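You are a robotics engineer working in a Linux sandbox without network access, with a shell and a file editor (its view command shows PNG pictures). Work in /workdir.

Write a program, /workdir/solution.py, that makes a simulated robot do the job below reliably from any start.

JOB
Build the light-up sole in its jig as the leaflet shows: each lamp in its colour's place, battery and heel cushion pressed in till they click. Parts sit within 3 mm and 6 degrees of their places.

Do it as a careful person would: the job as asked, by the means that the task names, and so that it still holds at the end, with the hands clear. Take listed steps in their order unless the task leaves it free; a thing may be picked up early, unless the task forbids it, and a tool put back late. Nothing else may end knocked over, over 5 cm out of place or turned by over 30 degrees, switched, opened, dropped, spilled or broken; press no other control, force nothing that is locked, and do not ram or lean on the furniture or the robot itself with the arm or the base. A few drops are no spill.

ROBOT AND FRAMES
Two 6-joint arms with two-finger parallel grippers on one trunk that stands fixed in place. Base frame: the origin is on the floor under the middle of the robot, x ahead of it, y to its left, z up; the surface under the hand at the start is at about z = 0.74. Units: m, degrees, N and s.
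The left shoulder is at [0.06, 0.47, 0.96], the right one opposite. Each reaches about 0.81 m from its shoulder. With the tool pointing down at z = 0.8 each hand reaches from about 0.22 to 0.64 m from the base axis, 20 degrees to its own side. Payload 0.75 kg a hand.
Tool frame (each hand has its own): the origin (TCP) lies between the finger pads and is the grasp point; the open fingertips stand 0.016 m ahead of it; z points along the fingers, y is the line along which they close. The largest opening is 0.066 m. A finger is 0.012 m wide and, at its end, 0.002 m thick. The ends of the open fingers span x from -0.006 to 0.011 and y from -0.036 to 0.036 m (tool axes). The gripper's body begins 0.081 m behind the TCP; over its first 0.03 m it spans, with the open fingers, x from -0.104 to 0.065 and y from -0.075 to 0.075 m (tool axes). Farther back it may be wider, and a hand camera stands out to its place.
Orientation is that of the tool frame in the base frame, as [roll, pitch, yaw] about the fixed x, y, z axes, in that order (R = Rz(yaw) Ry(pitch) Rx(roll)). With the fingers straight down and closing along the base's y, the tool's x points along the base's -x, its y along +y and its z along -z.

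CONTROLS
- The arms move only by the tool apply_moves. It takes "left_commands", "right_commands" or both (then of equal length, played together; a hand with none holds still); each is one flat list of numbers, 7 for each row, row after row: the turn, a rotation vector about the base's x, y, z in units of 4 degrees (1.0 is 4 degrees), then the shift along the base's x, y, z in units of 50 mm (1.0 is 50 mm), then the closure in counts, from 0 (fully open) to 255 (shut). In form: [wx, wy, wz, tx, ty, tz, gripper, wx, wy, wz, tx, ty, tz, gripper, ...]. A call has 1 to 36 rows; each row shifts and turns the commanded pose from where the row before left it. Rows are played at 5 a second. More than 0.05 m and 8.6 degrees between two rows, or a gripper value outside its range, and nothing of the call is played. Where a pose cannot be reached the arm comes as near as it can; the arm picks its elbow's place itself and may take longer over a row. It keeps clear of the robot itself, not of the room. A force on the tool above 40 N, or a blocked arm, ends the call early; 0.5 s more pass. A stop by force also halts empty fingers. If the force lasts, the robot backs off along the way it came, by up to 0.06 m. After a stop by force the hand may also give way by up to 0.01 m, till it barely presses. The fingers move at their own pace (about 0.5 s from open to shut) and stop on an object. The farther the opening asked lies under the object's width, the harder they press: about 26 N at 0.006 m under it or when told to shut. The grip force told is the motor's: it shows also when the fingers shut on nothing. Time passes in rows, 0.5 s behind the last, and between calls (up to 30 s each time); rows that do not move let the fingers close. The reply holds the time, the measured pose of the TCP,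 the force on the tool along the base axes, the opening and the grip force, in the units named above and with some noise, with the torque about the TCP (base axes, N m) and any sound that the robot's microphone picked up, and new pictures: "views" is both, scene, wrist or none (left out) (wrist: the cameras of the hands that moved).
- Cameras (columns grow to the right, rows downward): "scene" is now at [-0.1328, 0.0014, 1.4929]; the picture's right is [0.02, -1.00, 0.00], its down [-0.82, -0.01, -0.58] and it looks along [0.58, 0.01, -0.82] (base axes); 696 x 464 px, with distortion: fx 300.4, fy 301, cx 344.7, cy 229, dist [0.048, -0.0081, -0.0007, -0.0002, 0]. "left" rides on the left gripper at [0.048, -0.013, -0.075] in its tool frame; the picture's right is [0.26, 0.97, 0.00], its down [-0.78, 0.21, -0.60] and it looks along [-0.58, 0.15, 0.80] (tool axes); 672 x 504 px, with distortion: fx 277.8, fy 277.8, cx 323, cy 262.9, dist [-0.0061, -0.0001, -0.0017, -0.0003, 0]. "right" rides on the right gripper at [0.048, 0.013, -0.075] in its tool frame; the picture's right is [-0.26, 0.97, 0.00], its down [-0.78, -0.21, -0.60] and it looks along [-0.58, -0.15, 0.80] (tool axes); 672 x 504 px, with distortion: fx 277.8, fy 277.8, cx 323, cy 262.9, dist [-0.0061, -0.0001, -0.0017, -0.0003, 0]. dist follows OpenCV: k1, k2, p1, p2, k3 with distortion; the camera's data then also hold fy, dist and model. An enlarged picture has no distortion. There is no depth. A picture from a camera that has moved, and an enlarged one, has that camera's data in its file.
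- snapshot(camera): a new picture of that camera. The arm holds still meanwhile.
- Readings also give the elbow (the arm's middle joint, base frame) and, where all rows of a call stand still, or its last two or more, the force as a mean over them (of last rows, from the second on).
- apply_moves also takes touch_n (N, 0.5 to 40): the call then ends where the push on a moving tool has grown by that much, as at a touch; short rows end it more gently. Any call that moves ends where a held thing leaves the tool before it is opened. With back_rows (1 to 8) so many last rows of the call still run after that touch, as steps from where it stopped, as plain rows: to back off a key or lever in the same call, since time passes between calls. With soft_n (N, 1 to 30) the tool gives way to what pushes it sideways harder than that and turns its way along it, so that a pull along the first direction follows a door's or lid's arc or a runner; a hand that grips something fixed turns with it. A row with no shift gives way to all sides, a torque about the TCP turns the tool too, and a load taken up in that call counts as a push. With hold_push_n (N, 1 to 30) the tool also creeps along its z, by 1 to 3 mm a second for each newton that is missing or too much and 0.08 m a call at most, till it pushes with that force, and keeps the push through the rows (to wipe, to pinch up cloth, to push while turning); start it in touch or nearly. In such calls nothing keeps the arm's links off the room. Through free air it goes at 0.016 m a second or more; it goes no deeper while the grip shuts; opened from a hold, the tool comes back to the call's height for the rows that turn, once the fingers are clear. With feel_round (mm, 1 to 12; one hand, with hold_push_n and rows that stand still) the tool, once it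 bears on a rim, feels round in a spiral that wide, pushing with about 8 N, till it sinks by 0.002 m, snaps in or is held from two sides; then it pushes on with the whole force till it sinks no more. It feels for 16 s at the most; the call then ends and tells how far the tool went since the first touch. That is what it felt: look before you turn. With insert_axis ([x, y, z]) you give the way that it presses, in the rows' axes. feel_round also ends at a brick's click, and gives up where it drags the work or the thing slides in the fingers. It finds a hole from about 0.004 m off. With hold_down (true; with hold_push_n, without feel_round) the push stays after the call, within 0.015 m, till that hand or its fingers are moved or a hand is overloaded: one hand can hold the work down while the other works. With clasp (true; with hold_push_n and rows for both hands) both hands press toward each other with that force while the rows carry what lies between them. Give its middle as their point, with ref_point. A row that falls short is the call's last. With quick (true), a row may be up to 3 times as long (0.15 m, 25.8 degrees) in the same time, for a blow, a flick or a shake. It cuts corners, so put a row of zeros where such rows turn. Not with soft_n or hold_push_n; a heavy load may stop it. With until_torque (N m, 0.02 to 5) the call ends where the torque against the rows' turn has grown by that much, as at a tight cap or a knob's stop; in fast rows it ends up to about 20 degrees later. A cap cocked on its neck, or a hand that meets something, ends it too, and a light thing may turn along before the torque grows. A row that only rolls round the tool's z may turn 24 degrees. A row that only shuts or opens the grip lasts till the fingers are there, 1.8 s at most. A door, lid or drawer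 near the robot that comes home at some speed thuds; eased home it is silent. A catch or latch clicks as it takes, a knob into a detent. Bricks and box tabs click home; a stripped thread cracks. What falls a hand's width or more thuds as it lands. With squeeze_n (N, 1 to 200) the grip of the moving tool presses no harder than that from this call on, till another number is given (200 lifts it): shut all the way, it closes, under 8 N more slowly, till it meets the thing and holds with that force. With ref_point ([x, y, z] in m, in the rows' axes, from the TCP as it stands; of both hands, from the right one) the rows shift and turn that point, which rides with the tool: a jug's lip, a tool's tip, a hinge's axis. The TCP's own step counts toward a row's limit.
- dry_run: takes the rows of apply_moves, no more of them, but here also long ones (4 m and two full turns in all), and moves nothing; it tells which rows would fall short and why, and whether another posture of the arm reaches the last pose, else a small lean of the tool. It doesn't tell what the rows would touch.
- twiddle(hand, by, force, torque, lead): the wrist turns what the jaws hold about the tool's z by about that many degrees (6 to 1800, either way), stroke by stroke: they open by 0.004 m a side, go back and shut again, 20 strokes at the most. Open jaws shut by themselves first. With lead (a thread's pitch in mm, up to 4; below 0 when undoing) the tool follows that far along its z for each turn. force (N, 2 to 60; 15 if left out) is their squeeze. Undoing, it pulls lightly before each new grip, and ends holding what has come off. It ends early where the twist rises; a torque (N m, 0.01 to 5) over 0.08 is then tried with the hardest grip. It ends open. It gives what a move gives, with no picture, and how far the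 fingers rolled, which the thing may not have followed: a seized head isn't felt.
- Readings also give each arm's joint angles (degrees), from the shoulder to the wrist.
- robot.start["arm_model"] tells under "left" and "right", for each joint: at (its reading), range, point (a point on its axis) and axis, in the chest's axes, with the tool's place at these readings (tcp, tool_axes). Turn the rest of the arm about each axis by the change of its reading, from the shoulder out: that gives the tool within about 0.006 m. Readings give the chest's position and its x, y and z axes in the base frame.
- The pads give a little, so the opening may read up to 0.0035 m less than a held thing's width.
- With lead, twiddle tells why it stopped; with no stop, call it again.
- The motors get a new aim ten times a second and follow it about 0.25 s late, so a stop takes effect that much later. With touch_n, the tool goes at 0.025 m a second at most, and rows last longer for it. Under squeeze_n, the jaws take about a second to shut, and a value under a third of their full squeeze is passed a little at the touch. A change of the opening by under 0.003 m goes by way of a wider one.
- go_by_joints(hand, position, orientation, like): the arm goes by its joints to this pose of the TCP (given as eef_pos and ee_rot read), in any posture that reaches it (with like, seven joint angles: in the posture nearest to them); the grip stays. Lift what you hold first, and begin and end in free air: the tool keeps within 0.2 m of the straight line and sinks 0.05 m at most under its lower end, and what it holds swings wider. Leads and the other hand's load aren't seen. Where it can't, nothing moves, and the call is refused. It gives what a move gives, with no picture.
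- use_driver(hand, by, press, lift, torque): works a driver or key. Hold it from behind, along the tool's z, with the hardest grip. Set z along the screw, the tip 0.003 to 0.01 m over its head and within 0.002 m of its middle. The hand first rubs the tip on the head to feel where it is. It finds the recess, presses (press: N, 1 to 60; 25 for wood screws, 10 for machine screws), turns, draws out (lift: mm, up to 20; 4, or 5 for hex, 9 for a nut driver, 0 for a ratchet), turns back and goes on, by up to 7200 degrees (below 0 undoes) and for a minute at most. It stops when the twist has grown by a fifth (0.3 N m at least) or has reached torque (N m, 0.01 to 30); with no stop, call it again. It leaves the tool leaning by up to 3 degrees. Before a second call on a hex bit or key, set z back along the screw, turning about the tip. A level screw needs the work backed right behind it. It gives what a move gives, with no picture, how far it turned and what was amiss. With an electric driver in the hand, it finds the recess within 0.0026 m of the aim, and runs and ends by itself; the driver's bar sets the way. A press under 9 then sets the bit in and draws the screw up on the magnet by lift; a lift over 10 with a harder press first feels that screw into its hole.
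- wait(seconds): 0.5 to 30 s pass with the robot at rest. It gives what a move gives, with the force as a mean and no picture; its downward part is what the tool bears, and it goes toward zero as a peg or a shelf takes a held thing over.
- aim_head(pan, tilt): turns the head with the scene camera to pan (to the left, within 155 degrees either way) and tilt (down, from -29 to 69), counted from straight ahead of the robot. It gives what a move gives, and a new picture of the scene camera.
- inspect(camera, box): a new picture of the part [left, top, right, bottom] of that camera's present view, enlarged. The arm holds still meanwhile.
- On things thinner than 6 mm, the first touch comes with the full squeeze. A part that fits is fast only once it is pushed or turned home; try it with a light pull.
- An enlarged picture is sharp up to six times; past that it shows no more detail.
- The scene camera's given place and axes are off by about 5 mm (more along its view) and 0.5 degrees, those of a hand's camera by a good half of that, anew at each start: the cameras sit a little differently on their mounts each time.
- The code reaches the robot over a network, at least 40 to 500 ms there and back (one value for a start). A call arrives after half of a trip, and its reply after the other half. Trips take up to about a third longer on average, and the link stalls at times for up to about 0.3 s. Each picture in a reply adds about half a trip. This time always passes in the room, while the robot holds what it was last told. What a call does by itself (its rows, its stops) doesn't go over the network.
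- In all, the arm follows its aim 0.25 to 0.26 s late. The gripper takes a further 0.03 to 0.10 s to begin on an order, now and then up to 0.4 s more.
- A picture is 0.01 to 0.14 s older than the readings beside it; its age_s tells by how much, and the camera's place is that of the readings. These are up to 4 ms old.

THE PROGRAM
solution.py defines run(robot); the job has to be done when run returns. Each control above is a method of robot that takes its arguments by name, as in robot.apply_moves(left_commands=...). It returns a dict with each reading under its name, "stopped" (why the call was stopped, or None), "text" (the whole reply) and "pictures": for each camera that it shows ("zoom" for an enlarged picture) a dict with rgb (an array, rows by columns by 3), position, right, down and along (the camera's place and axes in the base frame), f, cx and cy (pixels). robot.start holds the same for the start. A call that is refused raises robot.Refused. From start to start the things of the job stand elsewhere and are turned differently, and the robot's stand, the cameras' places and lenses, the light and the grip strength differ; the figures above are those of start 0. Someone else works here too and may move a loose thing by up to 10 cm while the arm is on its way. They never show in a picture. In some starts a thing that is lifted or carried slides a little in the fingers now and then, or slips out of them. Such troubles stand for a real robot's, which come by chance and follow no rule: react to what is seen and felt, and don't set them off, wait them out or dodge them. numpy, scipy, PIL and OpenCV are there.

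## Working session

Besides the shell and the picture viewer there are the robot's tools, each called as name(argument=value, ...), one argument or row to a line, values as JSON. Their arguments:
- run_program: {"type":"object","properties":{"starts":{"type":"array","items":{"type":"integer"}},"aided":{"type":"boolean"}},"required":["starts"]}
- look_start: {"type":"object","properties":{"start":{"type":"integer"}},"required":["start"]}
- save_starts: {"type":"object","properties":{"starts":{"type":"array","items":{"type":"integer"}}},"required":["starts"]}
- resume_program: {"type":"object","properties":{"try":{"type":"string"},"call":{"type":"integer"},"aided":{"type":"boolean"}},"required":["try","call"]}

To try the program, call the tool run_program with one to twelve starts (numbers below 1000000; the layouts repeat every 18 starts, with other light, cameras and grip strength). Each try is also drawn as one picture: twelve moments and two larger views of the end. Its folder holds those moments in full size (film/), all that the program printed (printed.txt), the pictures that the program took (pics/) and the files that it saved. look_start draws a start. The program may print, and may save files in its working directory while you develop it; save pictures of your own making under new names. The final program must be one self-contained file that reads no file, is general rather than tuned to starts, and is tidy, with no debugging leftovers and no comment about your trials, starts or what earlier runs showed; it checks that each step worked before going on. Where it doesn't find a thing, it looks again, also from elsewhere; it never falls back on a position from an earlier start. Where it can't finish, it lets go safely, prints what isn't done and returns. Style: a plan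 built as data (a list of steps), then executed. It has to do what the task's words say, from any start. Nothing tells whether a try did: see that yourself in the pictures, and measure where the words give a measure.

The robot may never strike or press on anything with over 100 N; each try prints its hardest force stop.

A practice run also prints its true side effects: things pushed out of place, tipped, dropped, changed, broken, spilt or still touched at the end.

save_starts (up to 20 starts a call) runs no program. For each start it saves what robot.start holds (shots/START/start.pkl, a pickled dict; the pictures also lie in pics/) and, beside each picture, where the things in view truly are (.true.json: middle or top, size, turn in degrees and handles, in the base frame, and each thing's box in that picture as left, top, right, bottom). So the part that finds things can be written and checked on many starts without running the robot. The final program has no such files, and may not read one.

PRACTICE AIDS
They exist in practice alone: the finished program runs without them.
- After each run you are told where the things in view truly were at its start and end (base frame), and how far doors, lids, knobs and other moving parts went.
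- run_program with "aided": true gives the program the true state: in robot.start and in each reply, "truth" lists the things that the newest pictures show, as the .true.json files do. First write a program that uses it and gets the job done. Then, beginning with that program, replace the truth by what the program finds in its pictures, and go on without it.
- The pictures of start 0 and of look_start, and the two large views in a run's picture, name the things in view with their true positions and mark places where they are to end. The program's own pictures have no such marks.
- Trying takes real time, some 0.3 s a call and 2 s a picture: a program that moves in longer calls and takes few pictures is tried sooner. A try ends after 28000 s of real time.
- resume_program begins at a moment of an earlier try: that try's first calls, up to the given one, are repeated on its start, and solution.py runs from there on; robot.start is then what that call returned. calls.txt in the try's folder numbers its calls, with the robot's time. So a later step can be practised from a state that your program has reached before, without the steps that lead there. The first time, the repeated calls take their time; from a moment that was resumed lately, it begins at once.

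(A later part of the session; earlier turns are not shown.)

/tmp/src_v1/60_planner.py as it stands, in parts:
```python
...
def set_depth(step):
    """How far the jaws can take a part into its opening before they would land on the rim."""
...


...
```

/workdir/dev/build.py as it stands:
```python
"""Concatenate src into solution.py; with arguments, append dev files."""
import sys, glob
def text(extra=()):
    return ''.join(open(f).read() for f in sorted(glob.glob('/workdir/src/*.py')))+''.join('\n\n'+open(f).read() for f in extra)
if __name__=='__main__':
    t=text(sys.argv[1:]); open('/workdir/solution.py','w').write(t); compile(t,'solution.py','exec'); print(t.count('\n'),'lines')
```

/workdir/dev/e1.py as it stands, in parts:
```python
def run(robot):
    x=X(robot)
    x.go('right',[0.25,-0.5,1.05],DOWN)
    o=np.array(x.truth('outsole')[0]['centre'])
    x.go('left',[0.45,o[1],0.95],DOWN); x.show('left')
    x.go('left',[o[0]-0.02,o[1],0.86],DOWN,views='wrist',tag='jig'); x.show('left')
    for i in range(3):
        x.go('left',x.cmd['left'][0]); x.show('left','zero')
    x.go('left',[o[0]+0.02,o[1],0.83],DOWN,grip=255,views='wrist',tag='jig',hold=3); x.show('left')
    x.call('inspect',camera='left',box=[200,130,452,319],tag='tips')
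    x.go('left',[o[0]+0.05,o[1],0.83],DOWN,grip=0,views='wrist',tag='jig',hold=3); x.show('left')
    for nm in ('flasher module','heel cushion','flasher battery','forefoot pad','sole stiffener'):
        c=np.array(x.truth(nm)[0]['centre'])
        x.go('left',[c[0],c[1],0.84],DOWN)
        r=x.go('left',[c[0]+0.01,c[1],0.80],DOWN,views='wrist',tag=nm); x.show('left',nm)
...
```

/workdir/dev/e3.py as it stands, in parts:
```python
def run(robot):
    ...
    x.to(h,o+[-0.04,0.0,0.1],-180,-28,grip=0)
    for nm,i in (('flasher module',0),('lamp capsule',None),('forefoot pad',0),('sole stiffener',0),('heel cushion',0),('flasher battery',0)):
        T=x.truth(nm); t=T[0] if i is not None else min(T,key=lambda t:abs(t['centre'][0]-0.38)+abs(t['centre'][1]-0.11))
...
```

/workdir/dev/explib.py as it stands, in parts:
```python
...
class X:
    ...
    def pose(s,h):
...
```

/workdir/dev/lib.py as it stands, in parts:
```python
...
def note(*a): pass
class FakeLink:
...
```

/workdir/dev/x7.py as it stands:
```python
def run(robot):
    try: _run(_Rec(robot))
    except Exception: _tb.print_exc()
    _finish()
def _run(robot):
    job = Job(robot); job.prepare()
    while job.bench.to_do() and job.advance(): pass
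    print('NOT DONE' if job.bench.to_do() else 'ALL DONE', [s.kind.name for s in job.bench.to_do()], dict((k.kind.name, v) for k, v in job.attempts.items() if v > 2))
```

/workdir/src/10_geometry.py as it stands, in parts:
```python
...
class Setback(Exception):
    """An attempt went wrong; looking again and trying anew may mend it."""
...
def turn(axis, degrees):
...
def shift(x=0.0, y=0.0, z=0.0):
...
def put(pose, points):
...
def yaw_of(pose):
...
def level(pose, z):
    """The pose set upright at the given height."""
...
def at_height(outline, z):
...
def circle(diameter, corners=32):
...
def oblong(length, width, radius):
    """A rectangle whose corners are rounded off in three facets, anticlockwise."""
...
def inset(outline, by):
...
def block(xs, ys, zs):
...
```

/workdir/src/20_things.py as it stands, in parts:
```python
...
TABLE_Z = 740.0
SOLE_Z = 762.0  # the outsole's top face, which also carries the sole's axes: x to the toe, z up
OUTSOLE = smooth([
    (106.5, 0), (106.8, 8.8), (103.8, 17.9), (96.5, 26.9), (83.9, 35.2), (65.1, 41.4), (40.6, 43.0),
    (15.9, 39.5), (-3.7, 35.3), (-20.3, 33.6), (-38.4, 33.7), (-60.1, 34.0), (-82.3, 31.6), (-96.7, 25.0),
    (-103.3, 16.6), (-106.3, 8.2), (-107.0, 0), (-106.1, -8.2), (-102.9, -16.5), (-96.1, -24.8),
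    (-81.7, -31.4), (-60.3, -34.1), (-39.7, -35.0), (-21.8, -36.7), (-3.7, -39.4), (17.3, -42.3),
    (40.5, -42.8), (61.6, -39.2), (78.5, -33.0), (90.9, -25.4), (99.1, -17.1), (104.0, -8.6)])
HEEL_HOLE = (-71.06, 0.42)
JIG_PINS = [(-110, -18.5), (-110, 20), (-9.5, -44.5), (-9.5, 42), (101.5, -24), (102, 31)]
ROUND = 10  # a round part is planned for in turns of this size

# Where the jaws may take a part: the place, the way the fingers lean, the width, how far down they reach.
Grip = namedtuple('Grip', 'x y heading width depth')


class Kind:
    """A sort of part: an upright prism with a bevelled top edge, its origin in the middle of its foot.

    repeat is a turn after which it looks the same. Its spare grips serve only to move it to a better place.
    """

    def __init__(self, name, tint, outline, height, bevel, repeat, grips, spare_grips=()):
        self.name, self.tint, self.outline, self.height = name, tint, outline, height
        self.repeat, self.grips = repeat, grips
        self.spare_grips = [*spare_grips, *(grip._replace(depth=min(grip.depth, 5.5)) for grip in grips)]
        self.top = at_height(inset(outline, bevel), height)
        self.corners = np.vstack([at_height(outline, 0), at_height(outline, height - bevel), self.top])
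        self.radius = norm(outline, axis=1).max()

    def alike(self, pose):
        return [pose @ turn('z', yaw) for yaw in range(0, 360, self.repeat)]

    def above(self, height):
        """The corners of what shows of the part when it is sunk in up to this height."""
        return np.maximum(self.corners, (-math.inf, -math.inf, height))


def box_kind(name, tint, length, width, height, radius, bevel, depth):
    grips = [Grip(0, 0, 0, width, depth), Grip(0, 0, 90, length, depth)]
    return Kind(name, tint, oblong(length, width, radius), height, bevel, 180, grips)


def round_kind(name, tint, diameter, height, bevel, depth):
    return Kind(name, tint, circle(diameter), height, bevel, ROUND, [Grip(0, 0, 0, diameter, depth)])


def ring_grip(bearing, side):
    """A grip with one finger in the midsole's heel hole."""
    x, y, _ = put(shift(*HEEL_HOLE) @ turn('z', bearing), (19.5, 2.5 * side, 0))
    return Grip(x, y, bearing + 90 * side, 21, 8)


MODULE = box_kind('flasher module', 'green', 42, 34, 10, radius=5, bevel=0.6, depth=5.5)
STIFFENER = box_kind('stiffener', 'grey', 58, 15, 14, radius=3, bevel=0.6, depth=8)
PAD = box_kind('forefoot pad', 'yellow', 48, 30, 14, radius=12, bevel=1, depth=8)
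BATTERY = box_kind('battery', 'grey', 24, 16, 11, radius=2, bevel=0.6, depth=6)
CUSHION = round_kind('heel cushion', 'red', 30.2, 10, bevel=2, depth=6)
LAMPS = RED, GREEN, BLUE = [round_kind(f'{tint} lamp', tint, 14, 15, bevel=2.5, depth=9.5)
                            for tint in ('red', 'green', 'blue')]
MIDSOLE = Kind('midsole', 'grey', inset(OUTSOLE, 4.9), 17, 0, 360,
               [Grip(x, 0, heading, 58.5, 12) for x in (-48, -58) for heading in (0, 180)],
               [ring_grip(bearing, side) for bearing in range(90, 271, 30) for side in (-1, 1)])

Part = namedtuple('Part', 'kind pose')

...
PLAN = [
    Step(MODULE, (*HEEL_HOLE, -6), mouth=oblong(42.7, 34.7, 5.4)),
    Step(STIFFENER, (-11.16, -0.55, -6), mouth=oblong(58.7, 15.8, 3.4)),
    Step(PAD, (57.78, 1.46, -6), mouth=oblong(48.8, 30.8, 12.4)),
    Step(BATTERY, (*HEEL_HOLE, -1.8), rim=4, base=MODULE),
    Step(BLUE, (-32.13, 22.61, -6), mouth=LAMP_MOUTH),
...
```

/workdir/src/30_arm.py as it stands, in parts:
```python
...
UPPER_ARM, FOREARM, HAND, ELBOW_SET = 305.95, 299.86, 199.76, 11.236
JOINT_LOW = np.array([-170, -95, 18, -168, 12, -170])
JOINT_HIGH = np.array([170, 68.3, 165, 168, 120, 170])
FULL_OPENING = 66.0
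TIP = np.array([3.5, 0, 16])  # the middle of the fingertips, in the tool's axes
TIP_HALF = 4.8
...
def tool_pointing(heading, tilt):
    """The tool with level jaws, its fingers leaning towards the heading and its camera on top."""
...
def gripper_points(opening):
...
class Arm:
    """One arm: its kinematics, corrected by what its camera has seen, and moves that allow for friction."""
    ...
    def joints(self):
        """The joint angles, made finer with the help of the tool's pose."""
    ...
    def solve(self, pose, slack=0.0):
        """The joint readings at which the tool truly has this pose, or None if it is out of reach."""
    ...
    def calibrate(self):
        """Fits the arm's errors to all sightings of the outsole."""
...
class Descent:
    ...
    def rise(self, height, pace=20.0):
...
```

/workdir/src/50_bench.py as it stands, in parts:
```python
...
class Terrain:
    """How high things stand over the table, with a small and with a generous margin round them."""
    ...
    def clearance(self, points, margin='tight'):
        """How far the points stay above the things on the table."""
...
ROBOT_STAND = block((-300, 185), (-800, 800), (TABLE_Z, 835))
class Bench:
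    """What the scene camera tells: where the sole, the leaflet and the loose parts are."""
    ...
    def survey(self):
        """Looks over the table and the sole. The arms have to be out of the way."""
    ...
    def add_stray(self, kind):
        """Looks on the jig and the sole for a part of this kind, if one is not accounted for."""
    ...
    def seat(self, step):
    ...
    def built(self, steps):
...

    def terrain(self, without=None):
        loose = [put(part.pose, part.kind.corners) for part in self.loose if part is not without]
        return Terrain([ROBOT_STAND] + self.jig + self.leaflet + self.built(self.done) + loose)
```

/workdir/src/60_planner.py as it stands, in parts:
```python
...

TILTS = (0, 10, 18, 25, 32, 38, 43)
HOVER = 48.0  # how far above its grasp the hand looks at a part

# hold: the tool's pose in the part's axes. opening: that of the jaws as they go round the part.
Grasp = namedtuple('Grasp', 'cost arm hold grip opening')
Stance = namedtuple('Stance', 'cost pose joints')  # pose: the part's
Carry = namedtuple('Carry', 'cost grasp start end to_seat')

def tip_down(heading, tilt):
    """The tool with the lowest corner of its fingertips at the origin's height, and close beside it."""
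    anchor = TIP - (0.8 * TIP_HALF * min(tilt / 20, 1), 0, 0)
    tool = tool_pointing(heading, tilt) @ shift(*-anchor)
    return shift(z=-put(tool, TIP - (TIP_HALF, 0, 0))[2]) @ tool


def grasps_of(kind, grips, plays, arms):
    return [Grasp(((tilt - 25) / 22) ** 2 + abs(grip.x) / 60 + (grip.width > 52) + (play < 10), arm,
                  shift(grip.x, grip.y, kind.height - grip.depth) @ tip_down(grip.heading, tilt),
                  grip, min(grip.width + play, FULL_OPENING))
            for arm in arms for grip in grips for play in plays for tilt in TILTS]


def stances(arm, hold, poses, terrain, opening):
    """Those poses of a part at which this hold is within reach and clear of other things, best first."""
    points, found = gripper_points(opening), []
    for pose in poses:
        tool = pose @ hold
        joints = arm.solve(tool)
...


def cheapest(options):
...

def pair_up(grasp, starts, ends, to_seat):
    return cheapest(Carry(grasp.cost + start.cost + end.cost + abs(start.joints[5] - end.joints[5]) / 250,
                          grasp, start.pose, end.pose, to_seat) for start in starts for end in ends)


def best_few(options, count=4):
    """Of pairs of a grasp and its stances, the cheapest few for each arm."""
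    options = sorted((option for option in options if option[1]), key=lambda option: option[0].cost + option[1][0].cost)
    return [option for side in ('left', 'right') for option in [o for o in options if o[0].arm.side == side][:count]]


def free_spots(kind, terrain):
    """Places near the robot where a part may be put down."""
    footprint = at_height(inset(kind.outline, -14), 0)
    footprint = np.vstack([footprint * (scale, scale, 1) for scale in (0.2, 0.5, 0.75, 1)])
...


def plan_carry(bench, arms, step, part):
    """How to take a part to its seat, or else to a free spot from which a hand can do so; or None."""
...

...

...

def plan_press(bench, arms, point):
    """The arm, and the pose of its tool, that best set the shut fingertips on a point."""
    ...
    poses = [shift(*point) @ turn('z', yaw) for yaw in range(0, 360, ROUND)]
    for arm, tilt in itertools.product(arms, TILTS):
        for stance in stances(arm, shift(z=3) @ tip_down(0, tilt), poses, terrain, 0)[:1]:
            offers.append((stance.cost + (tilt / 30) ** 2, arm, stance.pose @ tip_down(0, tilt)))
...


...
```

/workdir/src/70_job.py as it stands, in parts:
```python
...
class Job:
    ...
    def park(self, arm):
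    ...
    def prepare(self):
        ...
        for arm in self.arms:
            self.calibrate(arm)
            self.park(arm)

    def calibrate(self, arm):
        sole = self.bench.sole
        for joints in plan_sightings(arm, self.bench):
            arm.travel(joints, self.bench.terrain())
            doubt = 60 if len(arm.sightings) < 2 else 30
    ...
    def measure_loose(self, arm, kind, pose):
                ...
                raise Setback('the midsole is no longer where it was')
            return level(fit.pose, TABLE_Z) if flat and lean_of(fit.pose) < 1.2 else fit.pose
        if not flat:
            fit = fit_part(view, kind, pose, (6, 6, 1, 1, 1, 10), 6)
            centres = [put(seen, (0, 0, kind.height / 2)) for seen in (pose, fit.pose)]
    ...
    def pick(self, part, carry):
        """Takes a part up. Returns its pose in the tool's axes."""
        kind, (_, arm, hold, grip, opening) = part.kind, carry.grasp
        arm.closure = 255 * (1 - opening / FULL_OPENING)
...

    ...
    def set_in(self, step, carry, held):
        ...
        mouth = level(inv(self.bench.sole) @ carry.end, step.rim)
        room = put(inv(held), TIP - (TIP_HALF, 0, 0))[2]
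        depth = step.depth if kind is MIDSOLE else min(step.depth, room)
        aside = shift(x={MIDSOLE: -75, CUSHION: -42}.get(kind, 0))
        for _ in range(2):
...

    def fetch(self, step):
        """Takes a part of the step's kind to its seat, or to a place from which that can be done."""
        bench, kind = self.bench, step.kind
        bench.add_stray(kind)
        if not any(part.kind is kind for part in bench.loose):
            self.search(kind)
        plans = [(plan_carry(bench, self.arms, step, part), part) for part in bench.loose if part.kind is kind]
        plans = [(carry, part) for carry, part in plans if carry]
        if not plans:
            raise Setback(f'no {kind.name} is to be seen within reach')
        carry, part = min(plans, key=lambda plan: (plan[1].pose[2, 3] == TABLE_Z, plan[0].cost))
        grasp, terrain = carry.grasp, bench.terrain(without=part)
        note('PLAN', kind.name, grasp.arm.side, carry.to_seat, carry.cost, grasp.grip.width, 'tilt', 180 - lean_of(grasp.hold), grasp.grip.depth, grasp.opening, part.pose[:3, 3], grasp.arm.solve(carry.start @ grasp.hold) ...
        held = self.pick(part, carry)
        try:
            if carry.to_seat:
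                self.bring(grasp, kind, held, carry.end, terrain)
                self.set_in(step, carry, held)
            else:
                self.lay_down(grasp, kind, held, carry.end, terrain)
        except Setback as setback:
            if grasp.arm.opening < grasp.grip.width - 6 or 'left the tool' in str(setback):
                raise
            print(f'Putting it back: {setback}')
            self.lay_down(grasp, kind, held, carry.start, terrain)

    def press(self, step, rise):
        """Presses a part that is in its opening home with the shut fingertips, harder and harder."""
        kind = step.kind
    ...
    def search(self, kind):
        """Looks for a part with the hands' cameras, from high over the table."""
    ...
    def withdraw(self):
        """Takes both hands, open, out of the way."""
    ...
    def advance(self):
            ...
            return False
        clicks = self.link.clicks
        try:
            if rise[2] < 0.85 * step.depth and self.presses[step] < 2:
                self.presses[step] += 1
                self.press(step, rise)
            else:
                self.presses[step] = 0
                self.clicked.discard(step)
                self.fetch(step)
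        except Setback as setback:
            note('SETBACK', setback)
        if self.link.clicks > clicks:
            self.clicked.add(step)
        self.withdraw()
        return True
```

```bash
cd /workdir/dev; cat > t14.py <<'E'
from lib import *
NAMES={'flasher module':MODULE,'sole stiffener':STIFFENER,'forefoot pad':PAD,'lamp capsule':RED,'midsole':MIDSOLE,'flasher battery':BATTERY,'heel cushion':CUSHION}
def fake(n):
    things=[]
    for f in glob.glob(f'../shots/{n}/pics/*.true.json'):
        for t in json.load(open(f))['things']:
            if not any(t['centre']==u['centre'] for u in things): things.append(t)
    b=Bench.__new__(Bench); b.done=[]; b.loose=[]; b.leaflet=[]
    b.sole=None
    for t in things:
        c=np.array(t['centre'])*1000
        if t['name']=='outsole': b.sole=shift(c[0],c[1],SOLE_Z)@turn('z',t['yaw'])
        elif t['name'] in NAMES: b.loose.append(Part(NAMES[t['name']],shift(c[0],c[1],TABLE_Z)@turn('z',t['yaw'])))
    if b.sole is None: return None
    b.leaflet=[block((725,900),b.sole[1,3]+np.array([-200,250]),(740,1020))]
    plates = [block((-134.5, 134.5), (-65, 65), (-22, -14)), block((-156, 156), (-13, 13), (-22, -19))]
    bolts = [block((x - 5, x + 5), (-5, 5), (-22, -15)) for x in (-145.5, 145.5)]
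    pins = [block((x - 5.5, x + 5.5), (y - 5.5, y + 5.5), (-14, -5)) for x, y in JIG_PINS]
    b.outsole = put(b.sole, np.vstack([at_height(inset(OUTSOLE, -1), z) for z in (-14, 0)]))
    b.jig = [put(b.sole, body) for body in plates + bolts + pins] + [b.outsole]
    return b
st=pickle.load(open('../shots/0/start.pkl','rb')); arms=[Arm(FakeLink(st),s) for s in ('left','right')]
if __name__=='__main__':
  for n in map(int,sys.argv[1:]):
    b=fake(n)
    if b is None: print(n,'no sole'); continue
    row=f'{n} ({len(b.loose)}):'; t0=time.time()
    for step in PLAN:
        kind=RED if step.kind in LAMPS else step.kind
        row+=' '+kind.name[:3]
        for hop in range(4):
            ps=[p for p in b.loose if p.kind is kind]
            if not ps: row+='?'; break
            p=ps[0]; c=plan_carry(b,arms,step,p)
            if not c: row+=' NONE'+str(p.pose[:2,3]); break
            b.loose=[q for q in b.loose if q is not p]
            row+=f'{c.grasp.arm.side[0].upper()}{c.cost:.0f}'+('*' if c.grasp.grip not in kind.grips else '')
            if c.to_seat: break
            b.loose.insert(0,Part(kind,c.end))
        b.done.append(step)
    print(row,round(time.time()-t0))
E
(python3 t14.py 0 1 2 3 4 5 6 7 8 > /tmp/o1 & python3 t14.py 9 10 11 12 13 14 15 16 17 > /tmp/o2; wait; cat /tmp/o1 /tmp/o2)
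```

```text
0 (12): flaL1 stiL27L26L26L26 forL27L26L26L26 batL1 redR3L3 redL3 redR26R26R26R26 redR1L1 redL1 redR2 midR29R28R28R28 heeL1 9
1 (12): flaL1 stiL2 forL2R1 batL1 redR2L1 redL1 redR2 redR2 redR1 redR1 midR4L2 heeL5 2
2 (12): flaL1 stiL1 forL1 batL1 redL1 redL1 redL1 redL1 redL1 redL1 midR5L2 heeL1 1
3 (11): flaL1 stiL2 forL2R1 batL1 redR2L1 redR3 redR3 redR2 redR1 red? midR4L2 heeL1 2
4 (12): flaL1 stiR5 for NONE[707. 287.] batL1 redL3 redR1 redR1 redL1 redR1 redR1 midR5L2 heeL1 1
5 (12): flaL3 stiL2R1 forL2R1 batL3 redR1 redR1 redR1 redR1 redR1 redR1 midR5 heeR1 1
6 (12): flaL1 stiL1 forL1 batL1 redL1 redR1L1 redL1 redL1 redL1 red NONE[666.  73.] midR5L2 heeL1 2
7 (12): flaL1 stiL2 forL2R1 batL1 redL1 redR3 redR2 redL1 redL1 redR1 midR5L2 heeL1 2
8 (12): flaL2 stiL3 forL1R1 batL1 redL3 redL2 redR2 redL1 redR1 redR1 midR5*L2 heeL1 2
9 (12): flaL1 stiL1 forL1 batL1 redR1L1 redL1 redR2L1 redL3 redL1 redL2 midR5L2 heeL1 3
10 (11): flaL3L3 stiR1 forL1R1 batL3 redR1 redR1 redR1 redR1 redR1 red? midR6R4 heeL1 2
11 (12): flaL1 stiR4R4 forL2R1 batL1 redL3 redR1 redR3 redR1 redR1 redR1 midR5*L2 heeL1 2
12 (12): flaL2 stiR4 forL1R1 batL1 redR3 redR1 redR1 redR1 redR1 redR1 midR5L2 heeL1 2
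13 (12): flaL1 stiL1 forL2 batL1 redL1 redR2L1 redL1 redL2 redL1 redR3 midR4L2 heeL1 2
14 (12): flaL1 stiL2 forL3R1 batL1 redR1L1 redR3 redR3 redR2 redL1 redR1 midR5L2 heeL1 2
15 (12): flaL1 stiL1 forL1 batL1 redL1 redL1 redL1 redL1 redL1 redL1 midR4*L3 heeL1 1
16 (12): flaL1 stiL1 forL2 batL1 redL1 redL1 redL1 redL1 redR2L1 redR3 midR4L2 heeL1 2
17 (12): flaL2 stiL1 forL2 batL1 redR2L1 redL1 redR1L1 redL1 redL1 redL1 midR5L2 heeL1 2
```

```bash
cd /workdir/dev; cat > t15.py <<'E'
from t14 import *
def why(b,kind,poses,grips,opening=None,part=None):
    T=b.terrain(without=part)
    for arm in arms:
        for grip in grips:
            for pose in poses:
                out=[]
                for tilt in (25,32,38,43,47):
                    tool=pose@shift(grip.x, grip.y, kind.height - grip.depth) @ tip_down(grip.heading, tilt)
                    j=arm.solve(tool,slack=60)
                    if j is None: continue
                    ok=arm.solve(tool) is not None
                    pl=put(tool,gripper_points(opening or grip.width+5))
                    out.append(f't{tilt}{"+" if ok else " "}{np.round(j[1:]).astype(int)} c{T.clearance(pl):.0f} z{pl[:,2].min()-740:.0f}')
                if out: print('  ',arm.side,grip.x,grip.width,round(yaw_of(pose)+grip.heading),*out)
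b=fake(0); print(b.sole[:3,3])
for i in (1,2,6,10):
    step=PLAN[i]; b.done=PLAN[:i]; kind=step.kind; print(kind.name)
    why(b,kind,kind.alike(b.seat(step)@shift(z=1))[::3 if kind.repeat==ROUND else 1],kind.grips)
b=fake(4); p=[p for p in b.loose if p.kind is PAD][0]; print('pad 4',b.sole[:3,3]); why(b,PAD,PAD.alike(p.pose),PAD.grips,part=p)
b=fake(6); p=[p for p in b.loose if p.kind is RED][-1]; print('lamp 6',b.sole[:3,3],p.pose[:3,3]); why(b,RED,RED.alike(p.pose)[::2],RED.grips,27,part=p)
E
python3 t15.py | cut -c1-220
```

```text
[605.  30. 762.]
stiffener
   left 0 58 0 t38 [  71   33  -34   53 -119] c1 z23 t43+[  68   41  -43   48 -110] c0 z23 t47+[  67   45  -50   45 -102] c-0 z23
forefoot pad
   right 0 48 0 t43 [  73   31  -40   52 -114] c1 z23 t47 [  71   37  -47   48 -106] c1 z23
green lamp
   right 0 14 30 t38 [  72   30   -9   40 -166] c-4 z22 t43+[  67   42  -14   29 -161] c-4 z22 t47+[  65   48  -20   21 -154] c-5 z22
   right 0 14 60 t43 [ 72  32  30  40 136] c-6 z22 t47 [ 70  40  39  34 126] c-6 z22
midsole
   left -48 58.5 -90 t38 [ 76  21  37  69 106] c6 z28 t43 [73 29 44 65 99] c6 z28 t47 [72 33 49 63 94] c6 z28
   left -58 58.5 -90 t38 [ 73  28  38  67 103] c6 z28 t43 [71 34 44 64 97] c6 z28 t47 [70 37 50 62 92] c6 z28
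pad 4 [555. -20. 762.]
   left 0 30 -13 t25 [  65   44   -2   47 -176] c99 z6 t32 [  60   56   -3   32 -174] c62 z6 t38 [  57   64   -6   21 -172] c54 z6 t43 [  56   70  -12   12 -166] c47 z6 t47 [  55   73  -31    5 -146] c41 z6
lamp 6 [555. 130. 762.] [666.  73. 740.]
   left 0 14 -49 t38 [ 75  28  17  42 152] c9 z6 t43 [ 70  40  26  32 143] c-3 z6 t47+[ 68  46  36  25 132] c-13 z6
   left 0 14 -29 t38 [  72   34   -5   37 -172] c9 z6 t43+[  68   44   -9   25 -168] c-3 z6 t47+[  66   50  -13   17 -163] c-13 z6
   left 0 14 -9 t43 [  74   32  -32   40 -131] c-3 z6 t47 [  72   39  -42   34 -122] c-13 z6
```

```bash
cd /workdir/dev; python3 -c "
import pickle
st=pickle.load(open('../shots/0/start.pkl','rb'))
m=st['arm_model']['left']
print(m if not isinstance(m,dict) else {k:(v if k!='joints' else [(j['at'],j['range']) for j in v]) for k,v in m.items()})
"; grep -h "reach" ../runs/01*/printed.txt | head -5 | cut -c1-250; python3 - <<'E'
import json,glob
for n in range(18):
    o={}
    for f in glob.glob(f'/workdir/shots/{n}/pics/*.true.json'):
        for t in json.load(open(f))['things']:
            if t['name'] in('outsole','leaflet','midsole'): o[t['name']]=(t['centre'][:2],t['yaw'])+((t['size'],) if t['name']=='leaflet' else ())
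    print(n,o)
E
```

```text
{'at': [55.12, 32.26, 0.01, 62.37, -0.01, 86.19, 55.01], 'range': [[-175.0, 175.0], [-104.0, 70.0], [0.0, 0.0], [2.0, 178.0], [-175.0, 175.0], [-105.0, 126.0], [-175.0, 175.0]], 'point': [[0.06, 0.47, -0.048], [0.06, 0.47, 0.0], [0.06, 0.47, 0.0], [0.1804, 0.2973, 0.2219], [0.2944, 0.1338, 0.2058], [0.3514, 0.052, 0.1977], [0.3505, 0.0533, 0.093]], 'axis': [[0.0, 0.0, -1.0], [0.8203, 0.5719, 0.0], [0.0, 0.0, 0.0], [0.8203, 0.5719, 0.0], [-0.57, 0.8177, 0.0806], [0.8203, 0.5719, 0.0002], [0.008, -0.0118, 0.9999]], 'slides': [False, False, False, False, False, False, False], 'tcp': [0.3499, 0.0544, -0.002], 'tool_axes': [[-1.0, 0.0011, 0.0072], [0.0012, 0.9999, 0.0117], [-0.0072, 0.0118, -0.9999]]}
[230] SETBACK no battery is within reach
[232] SETBACK no battery is within reach
[234] SETBACK no battery is within reach
0 {'midsole': ([0.61, -0.269], -93.0), 'outsole': ([0.605, 0.03], -90.0)}
1 {'midsole': ([0.371, -0.213], 112.0), 'outsole': ([0.555, 0.03], -90.0)}
2 {'midsole': ([0.571, -0.237], 46.0), 'outsole': ([0.555, 0.13], -90.0)}
3 {'midsole': ([0.582, -0.268], -107.0), 'outsole': ([0.555, 0.03], -90.0)}
4 {'midsole': ([0.532, -0.341], -84.0), 'outsole': ([0.555, -0.02], -90.0)}
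5 {'midsole': ([0.719, -0.402], 175.0), 'outsole': ([0.555, -0.07], -90.0)}
6 {'midsole': ([0.709, -0.225], 54.0), 'outsole': ([0.555, 0.13], -90.0)}
7 {'midsole': ([0.543, -0.382], -179.0), 'outsole': ([0.555, 0.03], -90.0)}
8 {'midsole': ([0.702, -0.304], 97.0), 'outsole': ([0.555, 0.03], -90.0), 'leaflet': ([0.794, 0.134], -90.0, [0.42, 0.193, 0.265])}
9 {'midsole': ([0.649, -0.262], 85.0), 'outsole': ([0.555, 0.13], -90.0)}
10 {'midsole': ([0.607, -0.3], -2.0), 'outsole': ([0.555, -0.07], -90.0)}
11 {'midsole': ([0.671, -0.322], 113.0), 'outsole': ([0.555, -0.02], -90.0)}
12 {'midsole': ([0.516, -0.308], 119.0), 'outsole': ([0.555, -0.02], -90.0)}
13 {'midsole': ([0.574, -0.269], -143.0), 'outsole': ([0.555, 0.13], -90.0)}
14 {'midsole': ([0.747, -0.295], -11.0), 'outsole': ([0.555, 0.03], -90.0)}
15 {'midsole': ([0.674, -0.166], 28.0), 'outsole': ([0.555, 0.23], -90.0)}
16 {'midsole': ([0.499, -0.29], -124.0), 'outsole': ([0.555, 0.13], -90.0)}
17 {'midsole': ([0.573, -0.224], -164.0), 'outsole': ([0.555, 0.13], -90.0)}
```

```bash
cd /workdir; cat > dev/ed.py <<'E'
def sub(f,a,b):
    f='/workdir/'+f; s=open(f).read(); assert s.count(a)==1,(f,a,s.count(a)); open(f,'w').write(s.replace(a,b))
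def cut(f,a,b,new):
    f='/workdir/'+f; s=open(f).read(); i=s.index(a); j=s.index(b,i) if b else len(s); open(f,'w').write(s[:i]+new+s[j:])
G,T,A,V,B,P,J=['src/'+n+'.py' for n in('10_geometry','20_things','30_arm','40_vision','50_bench','60_planner','70_job')]
E
cd dev; python3 - <<'E'
from ed import *
cut(T,"# Where the jaws may take","Part = namedtuple",'''# Where the jaws may take a part: the place, the way the fingers lean, the width, how far down the
# fingers reach, and how much less fit this grip is for setting the part in.
Grip = namedtuple('Grip', 'x y heading width depth risk', defaults=[0])


class Kind:
    """A sort of part: an upright prism with a bevelled top edge, its origin in the middle of its foot.

    repeat is a turn after which it looks the same.
    """

    def __init__(self, name, tint, outline, height, bevel, repeat, grips):
        self.name, self.tint, self.outline, self.height = name, tint, outline, height
        self.repeat, self.grips = repeat, grips
        self.top = at_height(inset(outline, bevel), height)
        self.corners = np.vstack([at_height(outline, 0), at_height(outline, height - bevel), self.top])
        self.radius = norm(outline, axis=1).max()

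    def alike(self, pose):
        return [pose @ turn('z', yaw) for yaw in range(0, 360, self.repeat)]

    def above(self, height):
        """The corners of what shows of the part when it is sunk in up to this height."""
        return np.maximum(self.corners, (-math.inf, -math.inf, height))


def box_kind(name, tint, length, width, height, radius, bevel, depth, more_grips=()):
    grips = [Grip(0, 0, heading, across, reach, risk) for heading, across in ((0, width), (90, length))
             for reach, risk in ((depth, across > 52), (min(depth - 1, 5.5), 4))]
    return Kind(name, tint, oblong(length, width, radius), height, bevel, 180, [*grips, *more_grips])


def round_kind(name, tint, diameter, height, bevel, depths):
    grips = [Grip(0, 0, 0, diameter, depth, 3 * rank) for rank, depth in enumerate(depths)]
    return Kind(name, tint, circle(diameter), height, bevel, ROUND, grips)


def ring_grip(bearing, side):
    """A grip with one finger in the midsole's heel hole."""
    x, y, _ = put(shift(*HEEL_HOLE) @ turn('z', bearing), (19.5, 2.5 * side, 0))
    return Grip(x, y, bearing + 90 * side, 21, 8, 7)


MODULE = box_kind('flasher module', 'green', 42, 34, 10, radius=5, bevel=0.6, depth=5.5)
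STIFFENER = box_kind('stiffener', 'grey', 58, 15, 14, radius=3, bevel=0.6, depth=8)
PAD = box_kind('forefoot pad', 'yellow', 48, 30, 14, radius=12, bevel=1, depth=8, more_grips=[
    Grip(0, 0, 75, 48, 8, 1), Grip(0, 0, 105, 48, 8, 1), Grip(0, 0, 45, 44.4, 8, 6), Grip(0, 0, 135, 44.4, 8, 6)])
BATTERY = box_kind('battery', 'grey', 24, 16, 11, radius=2, bevel=0.6, depth=6)
CUSHION = round_kind('heel cushion', 'red', 30.2, 10, bevel=2, depths=(6, 5))
LAMPS = RED, GREEN, BLUE = [round_kind(f'{tint} lamp', tint, 14, 15, bevel=2.5, depths=(9.5, 7, 5.5))
                            for tint in ('red', 'green', 'blue')]
MIDSOLE = Kind('midsole', 'grey', inset(OUTSOLE, 4.9), 17, 0, 360,
               [Grip(x, 0, heading, 58.5, 12, risk) for x, risk in ((-48, 0), (-58, 0.2), (-68, 1)) for heading in (0, 180)]
               + [ring_grip(bearing, side) for bearing in range(90, 271, 30) for side in (-1, 1)])

''')
sub(A,"JOINT_LOW = np.array([-170, -95, 18, -168, 12, -170])\nJOINT_HIGH = np.array([170, 68.3, 165, 168, 120, 170])","JOINT_LOW = np.array([-170, -95, 18, -168, 12, -171])\nJOINT_HIGH = np.array([170, 68.3, 165, 168, 120, 171])")
sub(P,"TILTS = (0, 10, 18, 25, 32, 38, 43)\n","TILTS = (0, 10, 18, 25, 32, 38, 43, 46, -25, -38, -44, -50)  # below zero, the camera is under the hand\n")
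sub(P,"Grasp = namedtuple('Grasp', 'cost arm hold grip opening')","Grasp = namedtuple('Grasp', 'cost risk arm hold grip opening')")
cut(P,"def tip_down","def stances",'''def tip_down(heading, tilt):
    """The tool with the lower corner of its fingertips at the origin's height, and close beside it."""
    corner = np.array([math.copysign(TIP_HALF, -tilt), 0, 0])
    tool = tool_pointing(heading + 180 * (tilt < 0), tilt) @ shift(*-TIP - corner * min(abs(tilt) / 25, 0.8))
    return shift(z=-put(tool, TIP + corner)[2]) @ tool


def grasps_of(kind, arms):
    grasps = []
    for arm, grip, tilt, play in itertools.product(arms, kind.grips, TILTS, (13, 7)):
        if play > 7 or grip.width + play < FULL_OPENING - 2:
            cost = ((abs(tilt) - 25) / 22) ** 2 + (tilt > 43) + 2 * (tilt < 0) + 2 * (play == 7) + 0.3 * grip.risk
            hold = shift(grip.x, grip.y, kind.height - grip.depth) @ tip_down(grip.heading, tilt)
            grasps.append(Grasp(cost, grip.risk if tilt >= 0 else math.inf, arm, hold, grip,
                                min(grip.width + play, FULL_OPENING)))
    return sorted(grasps, key=lambda grasp: grasp.cost)


''')
cut(P,"def pair_up","def free_spots",'''def pair_up(grasp, starts, ends, to_seat):
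    cost = grasp.cost + (grasp.risk if to_seat else 0)
    return cheapest(Carry(cost + start.cost + end.cost + abs(start.joints[5] - end.joints[5]) / 250,
                          grasp, start.pose, end.pose, to_seat) for start in starts for end in ends)


def best_few(options, weight=0):
    """Of pairs of a grasp and its stances, the cheapest few for each arm."""
    options = sorted((option for option in options if option[1]),
                     key=lambda option: option[0].cost + option[1][0].cost + (option[0].risk if weight else 0))
    return [option for side in ('left', 'right') for option in [o for o in options if o[0].arm.side == side][:5]]


''')
cut(P,"def plan_carry","def plan_press",'''def can_take(arms, part, terrain):
    return any(stances(grasp.arm, grasp.hold, part.kind.alike(part.pose), terrain, grasp.opening)
               for grasp in grasps_of(part.kind, arms) if grasp.cost < 3)


def plan_carry(bench, arms, step, part, direct):
    """How to take a part straight to its seat, or else to a free spot from which a hand can; or None."""
    kind, terrain = part.kind, bench.terrain(without=part)

    def at(grasp, poses):
        return stances(grasp.arm, grasp.hold, poses, terrain, grasp.opening)

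    def at_seat(grasp):
        room = math.inf if kind is MIDSOLE else kind.height - grasp.grip.depth - 1
        for depth in (min(step.depth, room), 3.5):
            seats = kind.alike(bench.seat(step) @ shift(z=step.depth - depth))[:1 if kind is BATTERY else None]
            found = stances(grasp.arm, grasp.hold, seats, terrain, grasp.grip.width + 5)
            if found or kind not in LAMPS:
                return [stance._replace(cost=stance.cost + 3 * (depth == 3.5)) for stance in found]
        return []

    best, takers, setters = None, [], []
    for grasp in grasps_of(kind, arms):
        if best and best.cost < min(grasp.cost, 4):
            break
        takers.append((grasp, at(grasp, kind.alike(part.pose))))
        setters.append((grasp, at_seat(grasp) if grasp.risk < math.inf else []))
        if direct:
            best = cheapest([best, pair_up(grasp, takers[-1][1], setters[-1][1], True)])
    if best and best.cost < 4:
        return best
    takers, setters = best_few(takers), best_few(setters, 1)
    for spot in free_spots(kind, terrain):
        poses = kind.alike(spot)[::3 if kind.repeat == ROUND else 1]
        first = cheapest(pair_up(grasp, starts, at(grasp, poses), False) for grasp, starts in takers)
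        if first and not (best and best.cost < first.cost):
            second = cheapest(pair_up(grasp, at(grasp, poses), ends, True) for grasp, ends in setters)
            cost = first.cost + (second.cost if second else 20 + spot[0, 3] / 50)
            best = cheapest([best, first._replace(cost=cost + 2 + norm(spot[:2, 3] - part.pose[:2, 3]) / 600)])
    return best


''')
sub(P,"for arm, tilt in itertools.product(arms, TILTS):\n        for stance","for arm, tilt in itertools.product(arms, TILTS[:8]):\n        for stance")
sub(B,'''    def terrain(self, without=None):
        loose = [put(part.pose, part.kind.corners) for part in self.loose if part is not without]
        return Terrain([ROBOT_STAND] + self.jig + self.leaflet + self.built(self.done) + loose)''','''    def terrain(self, without=None, after=None):
        """The things on the table but for one loose part, as they are now or will be after these steps."""
        loose = [put(part.pose, part.kind.corners) for part in self.loose if part is not without]
        return Terrain([ROBOT_STAND] + self.jig + self.leaflet + self.built(after or self.done) + loose)''')
sub(J,"kind, (_, arm, hold, grip, opening) = part.kind, carry.grasp","kind, (_, _, arm, hold, grip, opening) = part.kind, carry.grasp")
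sub(J,"        return level(fit.pose, TABLE_Z)\n\n    def measure_held","        return level(fit.pose, TABLE_Z) if arm.tool()[2, 0] > -0.2 else pose\n\n    def measure_held")
cut(J,"    def fetch(self","        grasp, terrain = carry.grasp",'''    def fetch(self, step):
        """Takes a part of the step's kind to its seat, or to a place from which that can be done."""
        bench, kind = self.bench, step.kind
        bench.add_stray(kind)
        if not any(part.kind is kind for part in bench.loose):
            self.search(kind)
        plans = [(plan_carry(bench, self.arms, step, part, direct=part.pose[2, 3] == TABLE_Z), part)
                 for part in bench.loose if part.kind is kind]
        plans = [(carry, part) for carry, part in plans if carry]
        if not plans:
            raise Setback(f'no {kind.name} is to be seen within reach')
        self.move(step, *min(plans, key=lambda plan: (plan[1].pose[2, 3] == TABLE_Z, plan[0].cost)))

    def gather(self):
        """Brings a part nearer that the built sole would shut in. Returns whether there was one."""
        bench = self.bench
        for part in bench.loose:
            last = max(index for index, step in enumerate(PLAN) if step.kind is part.kind)
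            if last and not can_take(self.arms, part, bench.terrain(without=part, after=PLAN[:last])):
                carry = plan_carry(bench, self.arms, PLAN[last], part, direct=False)
                if carry:
                    self.move(PLAN[last], carry, part)
                    return True
        return False

    def move(self, step, carry, part):
        bench, kind = self.bench, step.kind
''')
cut(J,"        clicks = self.link.clicks\n        try:",None,'''        clicks = self.link.clicks
        if rise[2] < 0.85 * step.depth and self.presses[step] < 2:
            self.presses[step] += 1
            self.attempt(self.press, step, rise)
        else:
            self.presses[step] = 0
            self.clicked.discard(step)
            self.attempt(self.fetch, step)
        if self.link.clicks > clicks:
            self.clicked.add(step)
        return True

    def attempt(self, action, *arguments):
        """Does an action and then withdraws the hands. Returns its result, or True after a setback."""
        try:
            return action(*arguments)
        except Setback as setback:
            note('SETBACK', setback)
            return True
        finally:
            self.withdraw()
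''')
sub(J,'''            self.calibrate(arm)
            self.park(arm)
''','''            self.calibrate(arm)
            self.park(arm)
        for _ in range(4):
            self.bench.survey()
            if not self.attempt(self.gather):
                break
''')
s=open('t14.py').read()
s=s.replace("c=plan_carry(b,arms,step,p)","c=plan_carry(b,arms,step,p,True)").replace("('*' if c.grasp.grip not in kind.grips else '')","('*' if c.grasp.grip.risk>2 else '')+('f' if c.grasp.risk>99 else '')")
s=s.replace("    for step in PLAN:\n","""    for p in list(b.loose):
        last=9 if p.kind is RED else max(i for i,s in enumerate(PLAN) if s.kind is p.kind)
        if last and not can_take(arms,p,b.terrain(without=p,after=PLAN[:last])):
            c=plan_carry(b,arms,PLAN[7 if last==9 else last],p,False); row+=f' [{p.kind.name[:3]} {c and round(c.cost)}{c and ("f" if c.grasp.risk>99 else "")}]'
            if c: b.loose=[q for q in b.loose if q is not p]+[Part(p.kind,c.end)]
    for step in PLAN:
""").replace("block((725,900),b.sole[1,3]+np.array([-200,250])","block((max(705,b.sole[0,3]+140),900),b.sole[1,3]+np.array([-110,310])")
open('t14.py','w').write(s)
E
(python3 t14.py 0 1 2 3 4 5 6 7 8 > /tmp/o1 & python3 t14.py 9 10 11 12 13 14 15 16 17 > /tmp/o2; wait; cat /tmp/o1 /tmp/o2)
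```

```text
0 (12): flaL4 stiL8* forL6R3 batL1 redR5L3 redL3 redR11* redL1 redL1 redR2 midR29R28R28R28 heeL1 13
1 (12): [hee NoneNone] flaL4 stiL2 forL4R1 batL1 redR4L1 redL1 redR2 redR2 redR1 redR1 midR3L0 hee NONE[762. 320.] 5
2 (12): flaL4 stiL1 forL1 batL1 redL1 redL1 redL1 redL1 redL1 redL1 midR3L0 heeL1 3
3 (11): flaL4 stiL2 forL4R1 batL1 redR4L1 redR3 redR3 redR2 redR1 red? midR3L0 heeL1 4
4 (12): flaL4 stiR5 forL9*R1 batL1 redL3 redR1 redR1 redL1 redR1 redR1 midR3L1 heeL1 5
5 (12): flaL6 stiL4R1 forL4R1 batL3 redR1 redR1 redR1 redR1 redR1 redR1 midR4 heeR1 3
6 (12): [red 8] flaL7 stiL1 forL1 batL1 redL1 redR3L1 redL1 redL1 redL1 redL1 midR4L1 heeL1 4
7 (12): flaL4 stiL2 forL4R1 batL1 redL1 redR3 redR2 redL1 redL1 redR1 midR3L0 heeL1 4
8 (12): flaL5 stiL3 forL3R1 batL1 redL3 redL2 redR2 redL1 redR1 redR1 midR6*L0 heeL1 4
9 (12): flaL4 stiL1 forL1 batL1 redR3L1 redL1 redR4L1 redL3 redL1 redL2 midR4L0 heeL1 5
10 (11): flaL8L6 stiR1 forL3R1 batL3 redR1 redR1 redR1 redR1 redR1 red? midR4R2 heeL1 5
11 (12): flaL4 stiR4 forL4R1 batL1 redL3 redR1 redR3 redR1 redR1 redR1 midR6*L1 heeL1 5
12 (12): flaL5 stiR4 forL3R1 batL1 redR3 redR1 redR1 redR1 redR1 redR1 midR3L1 heeL1 6
13 (12): [red NoneNone] flaL4 stiL1 forL2 batL1 redL1 redR4L1 redL1 red NONE[700. 194.] red NONE[700. 194.] red NONE[700. 194.] midR3L0 heeL1 4
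14 (12): flaL4 stiL2 forL6*R1 batL1 redR3L1 redR3 redR3 redR2 redL1 redR1 midR4L0 heeL1 4
15 (12): flaL4 stiL1 forL1 batL1 redL1 redL1 redL1 redL1 redL1 redL1 midR5fL1 heeL1 3
16 (12): flaL4 stiL1 forL3 batL1 redL1 redL1 redL1 redL1 redR4L1 redR3 midR3L0 heeL1 4
17 (12): flaL5 stiL1 forL2 batL1 redR4L1 redL1 redR3L1 redL1 redL1 redL1 midR3L0 heeL1 5
```

```bash
cd /workdir/dev; python3 - <<'E'
from ed import *
cut(P,"        room = math.inf if kind is MIDSOLE","        return []\n",'''        for short in (0, 1, 2.5):
            depth = set_depth(step, kind.height - grasp.grip.depth - 1) - short
            seats = kind.alike(bench.seat(step) @ shift(z=step.depth - depth))[:1 if kind is BATTERY else None]
            found = depth > 2.9 and stances(grasp.arm, grasp.hold, seats, terrain, grasp.grip.width + 5)
            if found:
                return [stance._replace(cost=stance.cost + 1.2 * short) for stance in found]
''')
sub(P,"def can_take(",'''def set_depth(step, room):
    """How far the jaws can take a part into its opening, with so much of it standing out under them."""
    return step.depth if step.kind is MIDSOLE else min(step.depth, room)


def can_take(''')
sub(J,'''        room = put(inv(held), TIP - (TIP_HALF, 0, 0))[2]
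        depth = step.depth if kind is MIDSOLE else min(step.depth, room)
''','''        planned = step.rim - (carry.end[2, 3] - SOLE_Z)
        depth = min(planned + 1, set_depth(step, put(inv(held), TIP - (TIP_HALF, 0, 0))[2]))
''')
s=open('t14.py').read().replace("block((max(705,b.sole[0,3]+140),900),b.sole[1,3]+np.array([-110,310])","block((b.sole[0,3]+175,900),b.sole[1,3]+np.array([-110,250])")
open('t14.py','w').write(s)
E
(python3 t14.py 0 1 2 3 4 5 6 7 8 > /tmp/o1 & python3 t14.py 9 10 11 12 13 14 15 16 17 > /tmp/o2; wait; cat /tmp/o1 /tmp/o2); cd ..; python3 dev/build.py dev/hook.py dev/x7.py
```

```text
0 (12): flaL1 stiL6 forL6R3 batL1 redR5L3 redL3 redR11* redL1 redL1 redR2 midR14L11* heeL1 9
1 (12): flaL1 stiL2 forL4R1 batL1 redR4L1 redL1 redR2 redR2 redR1 redR1 midR3L0 heeL3 4
2 (12): flaL1 stiL1 forL1 batL1 redL1 redL1 redL1 redL1 redL1 redL1 midR3L0 heeL1 2
3 (11): flaL1 stiL2 forL4R1 batL1 redR4L1 redR3 redR3 redR2 redR1 red? midR3L0 heeL1 4
4 (12): flaL1 stiR5 forL6fR1 batL1 redL3 redR1 redR1 redL1 redR1 redR1 midR3L1 heeL1 4
5 (12): flaL3 stiL4R1 forL4R1 batL3 redR1 redR1 redR1 redR1 redR1 redR1 midR4 heeR1 2
6 (12): [red 8] flaL1 stiL1 forL1 batL1 redL1 redR3L1 redL1 redL1 redL1 redL1 midR4L1 heeL1 4
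7 (12): flaL1 stiL2 forL4R1 batL1 redL1 redR3 redR2 redL1 redL1 redR1 midR3L0 heeL1 3
8 (12): flaL2 stiL3 forL3R1 batL1 redL3 redL2 redR2 redL1 redR1 redR1 midR6*L0 heeL1 3
9 (12): flaL1 stiL1 forL1 batL1 redR3L1 redL1 redR4L1 redL3 redL1 redL2 midR4L0 heeL1 5
10 (11): flaL5L3 stiR1 forL3R1 batL3 redR1 redR1 redR1 redR1 redR1 red? midR4R2 heeL1 4
11 (12): flaL1 stiR4 forL4R1 batL1 redL3 redR1 redR3 redR1 redR1 redR1 midR6*L1 heeL1 4
12 (12): flaL2 stiR4 forL3R1 batL1 redR3 redR1 redR1 redR1 redR1 redR1 midR3L1 heeL1 4
13 (12): flaL1 stiL1 forL2 batL1 redL1 redR4L1 redL1 redL2 redL1 redR3 midR3L0 heeL1 3
14 (12): flaL1 stiL2 forL5R1 batL1 redR3L1 redR3 redR3 redR2 redL1 redR1 midR4L0 heeL1 4
15 (12): flaL1 stiL1 forL1 batL1 redL1 redL1 redL1 redL1 redL1 redL1 midR5fL1 heeL1 2
16 (12): flaL1 stiL1 forL2 batL1 redL1 redL1 redL1 redL1 redR4L1 redR3 midR3L0 heeL1 3
17 (12): flaL2 stiL1 forL2 batL1 redR4L1 redL1 redR3L1 redL1 redL1 redL1 midR3L0 heeL1 4
1536 lines
```

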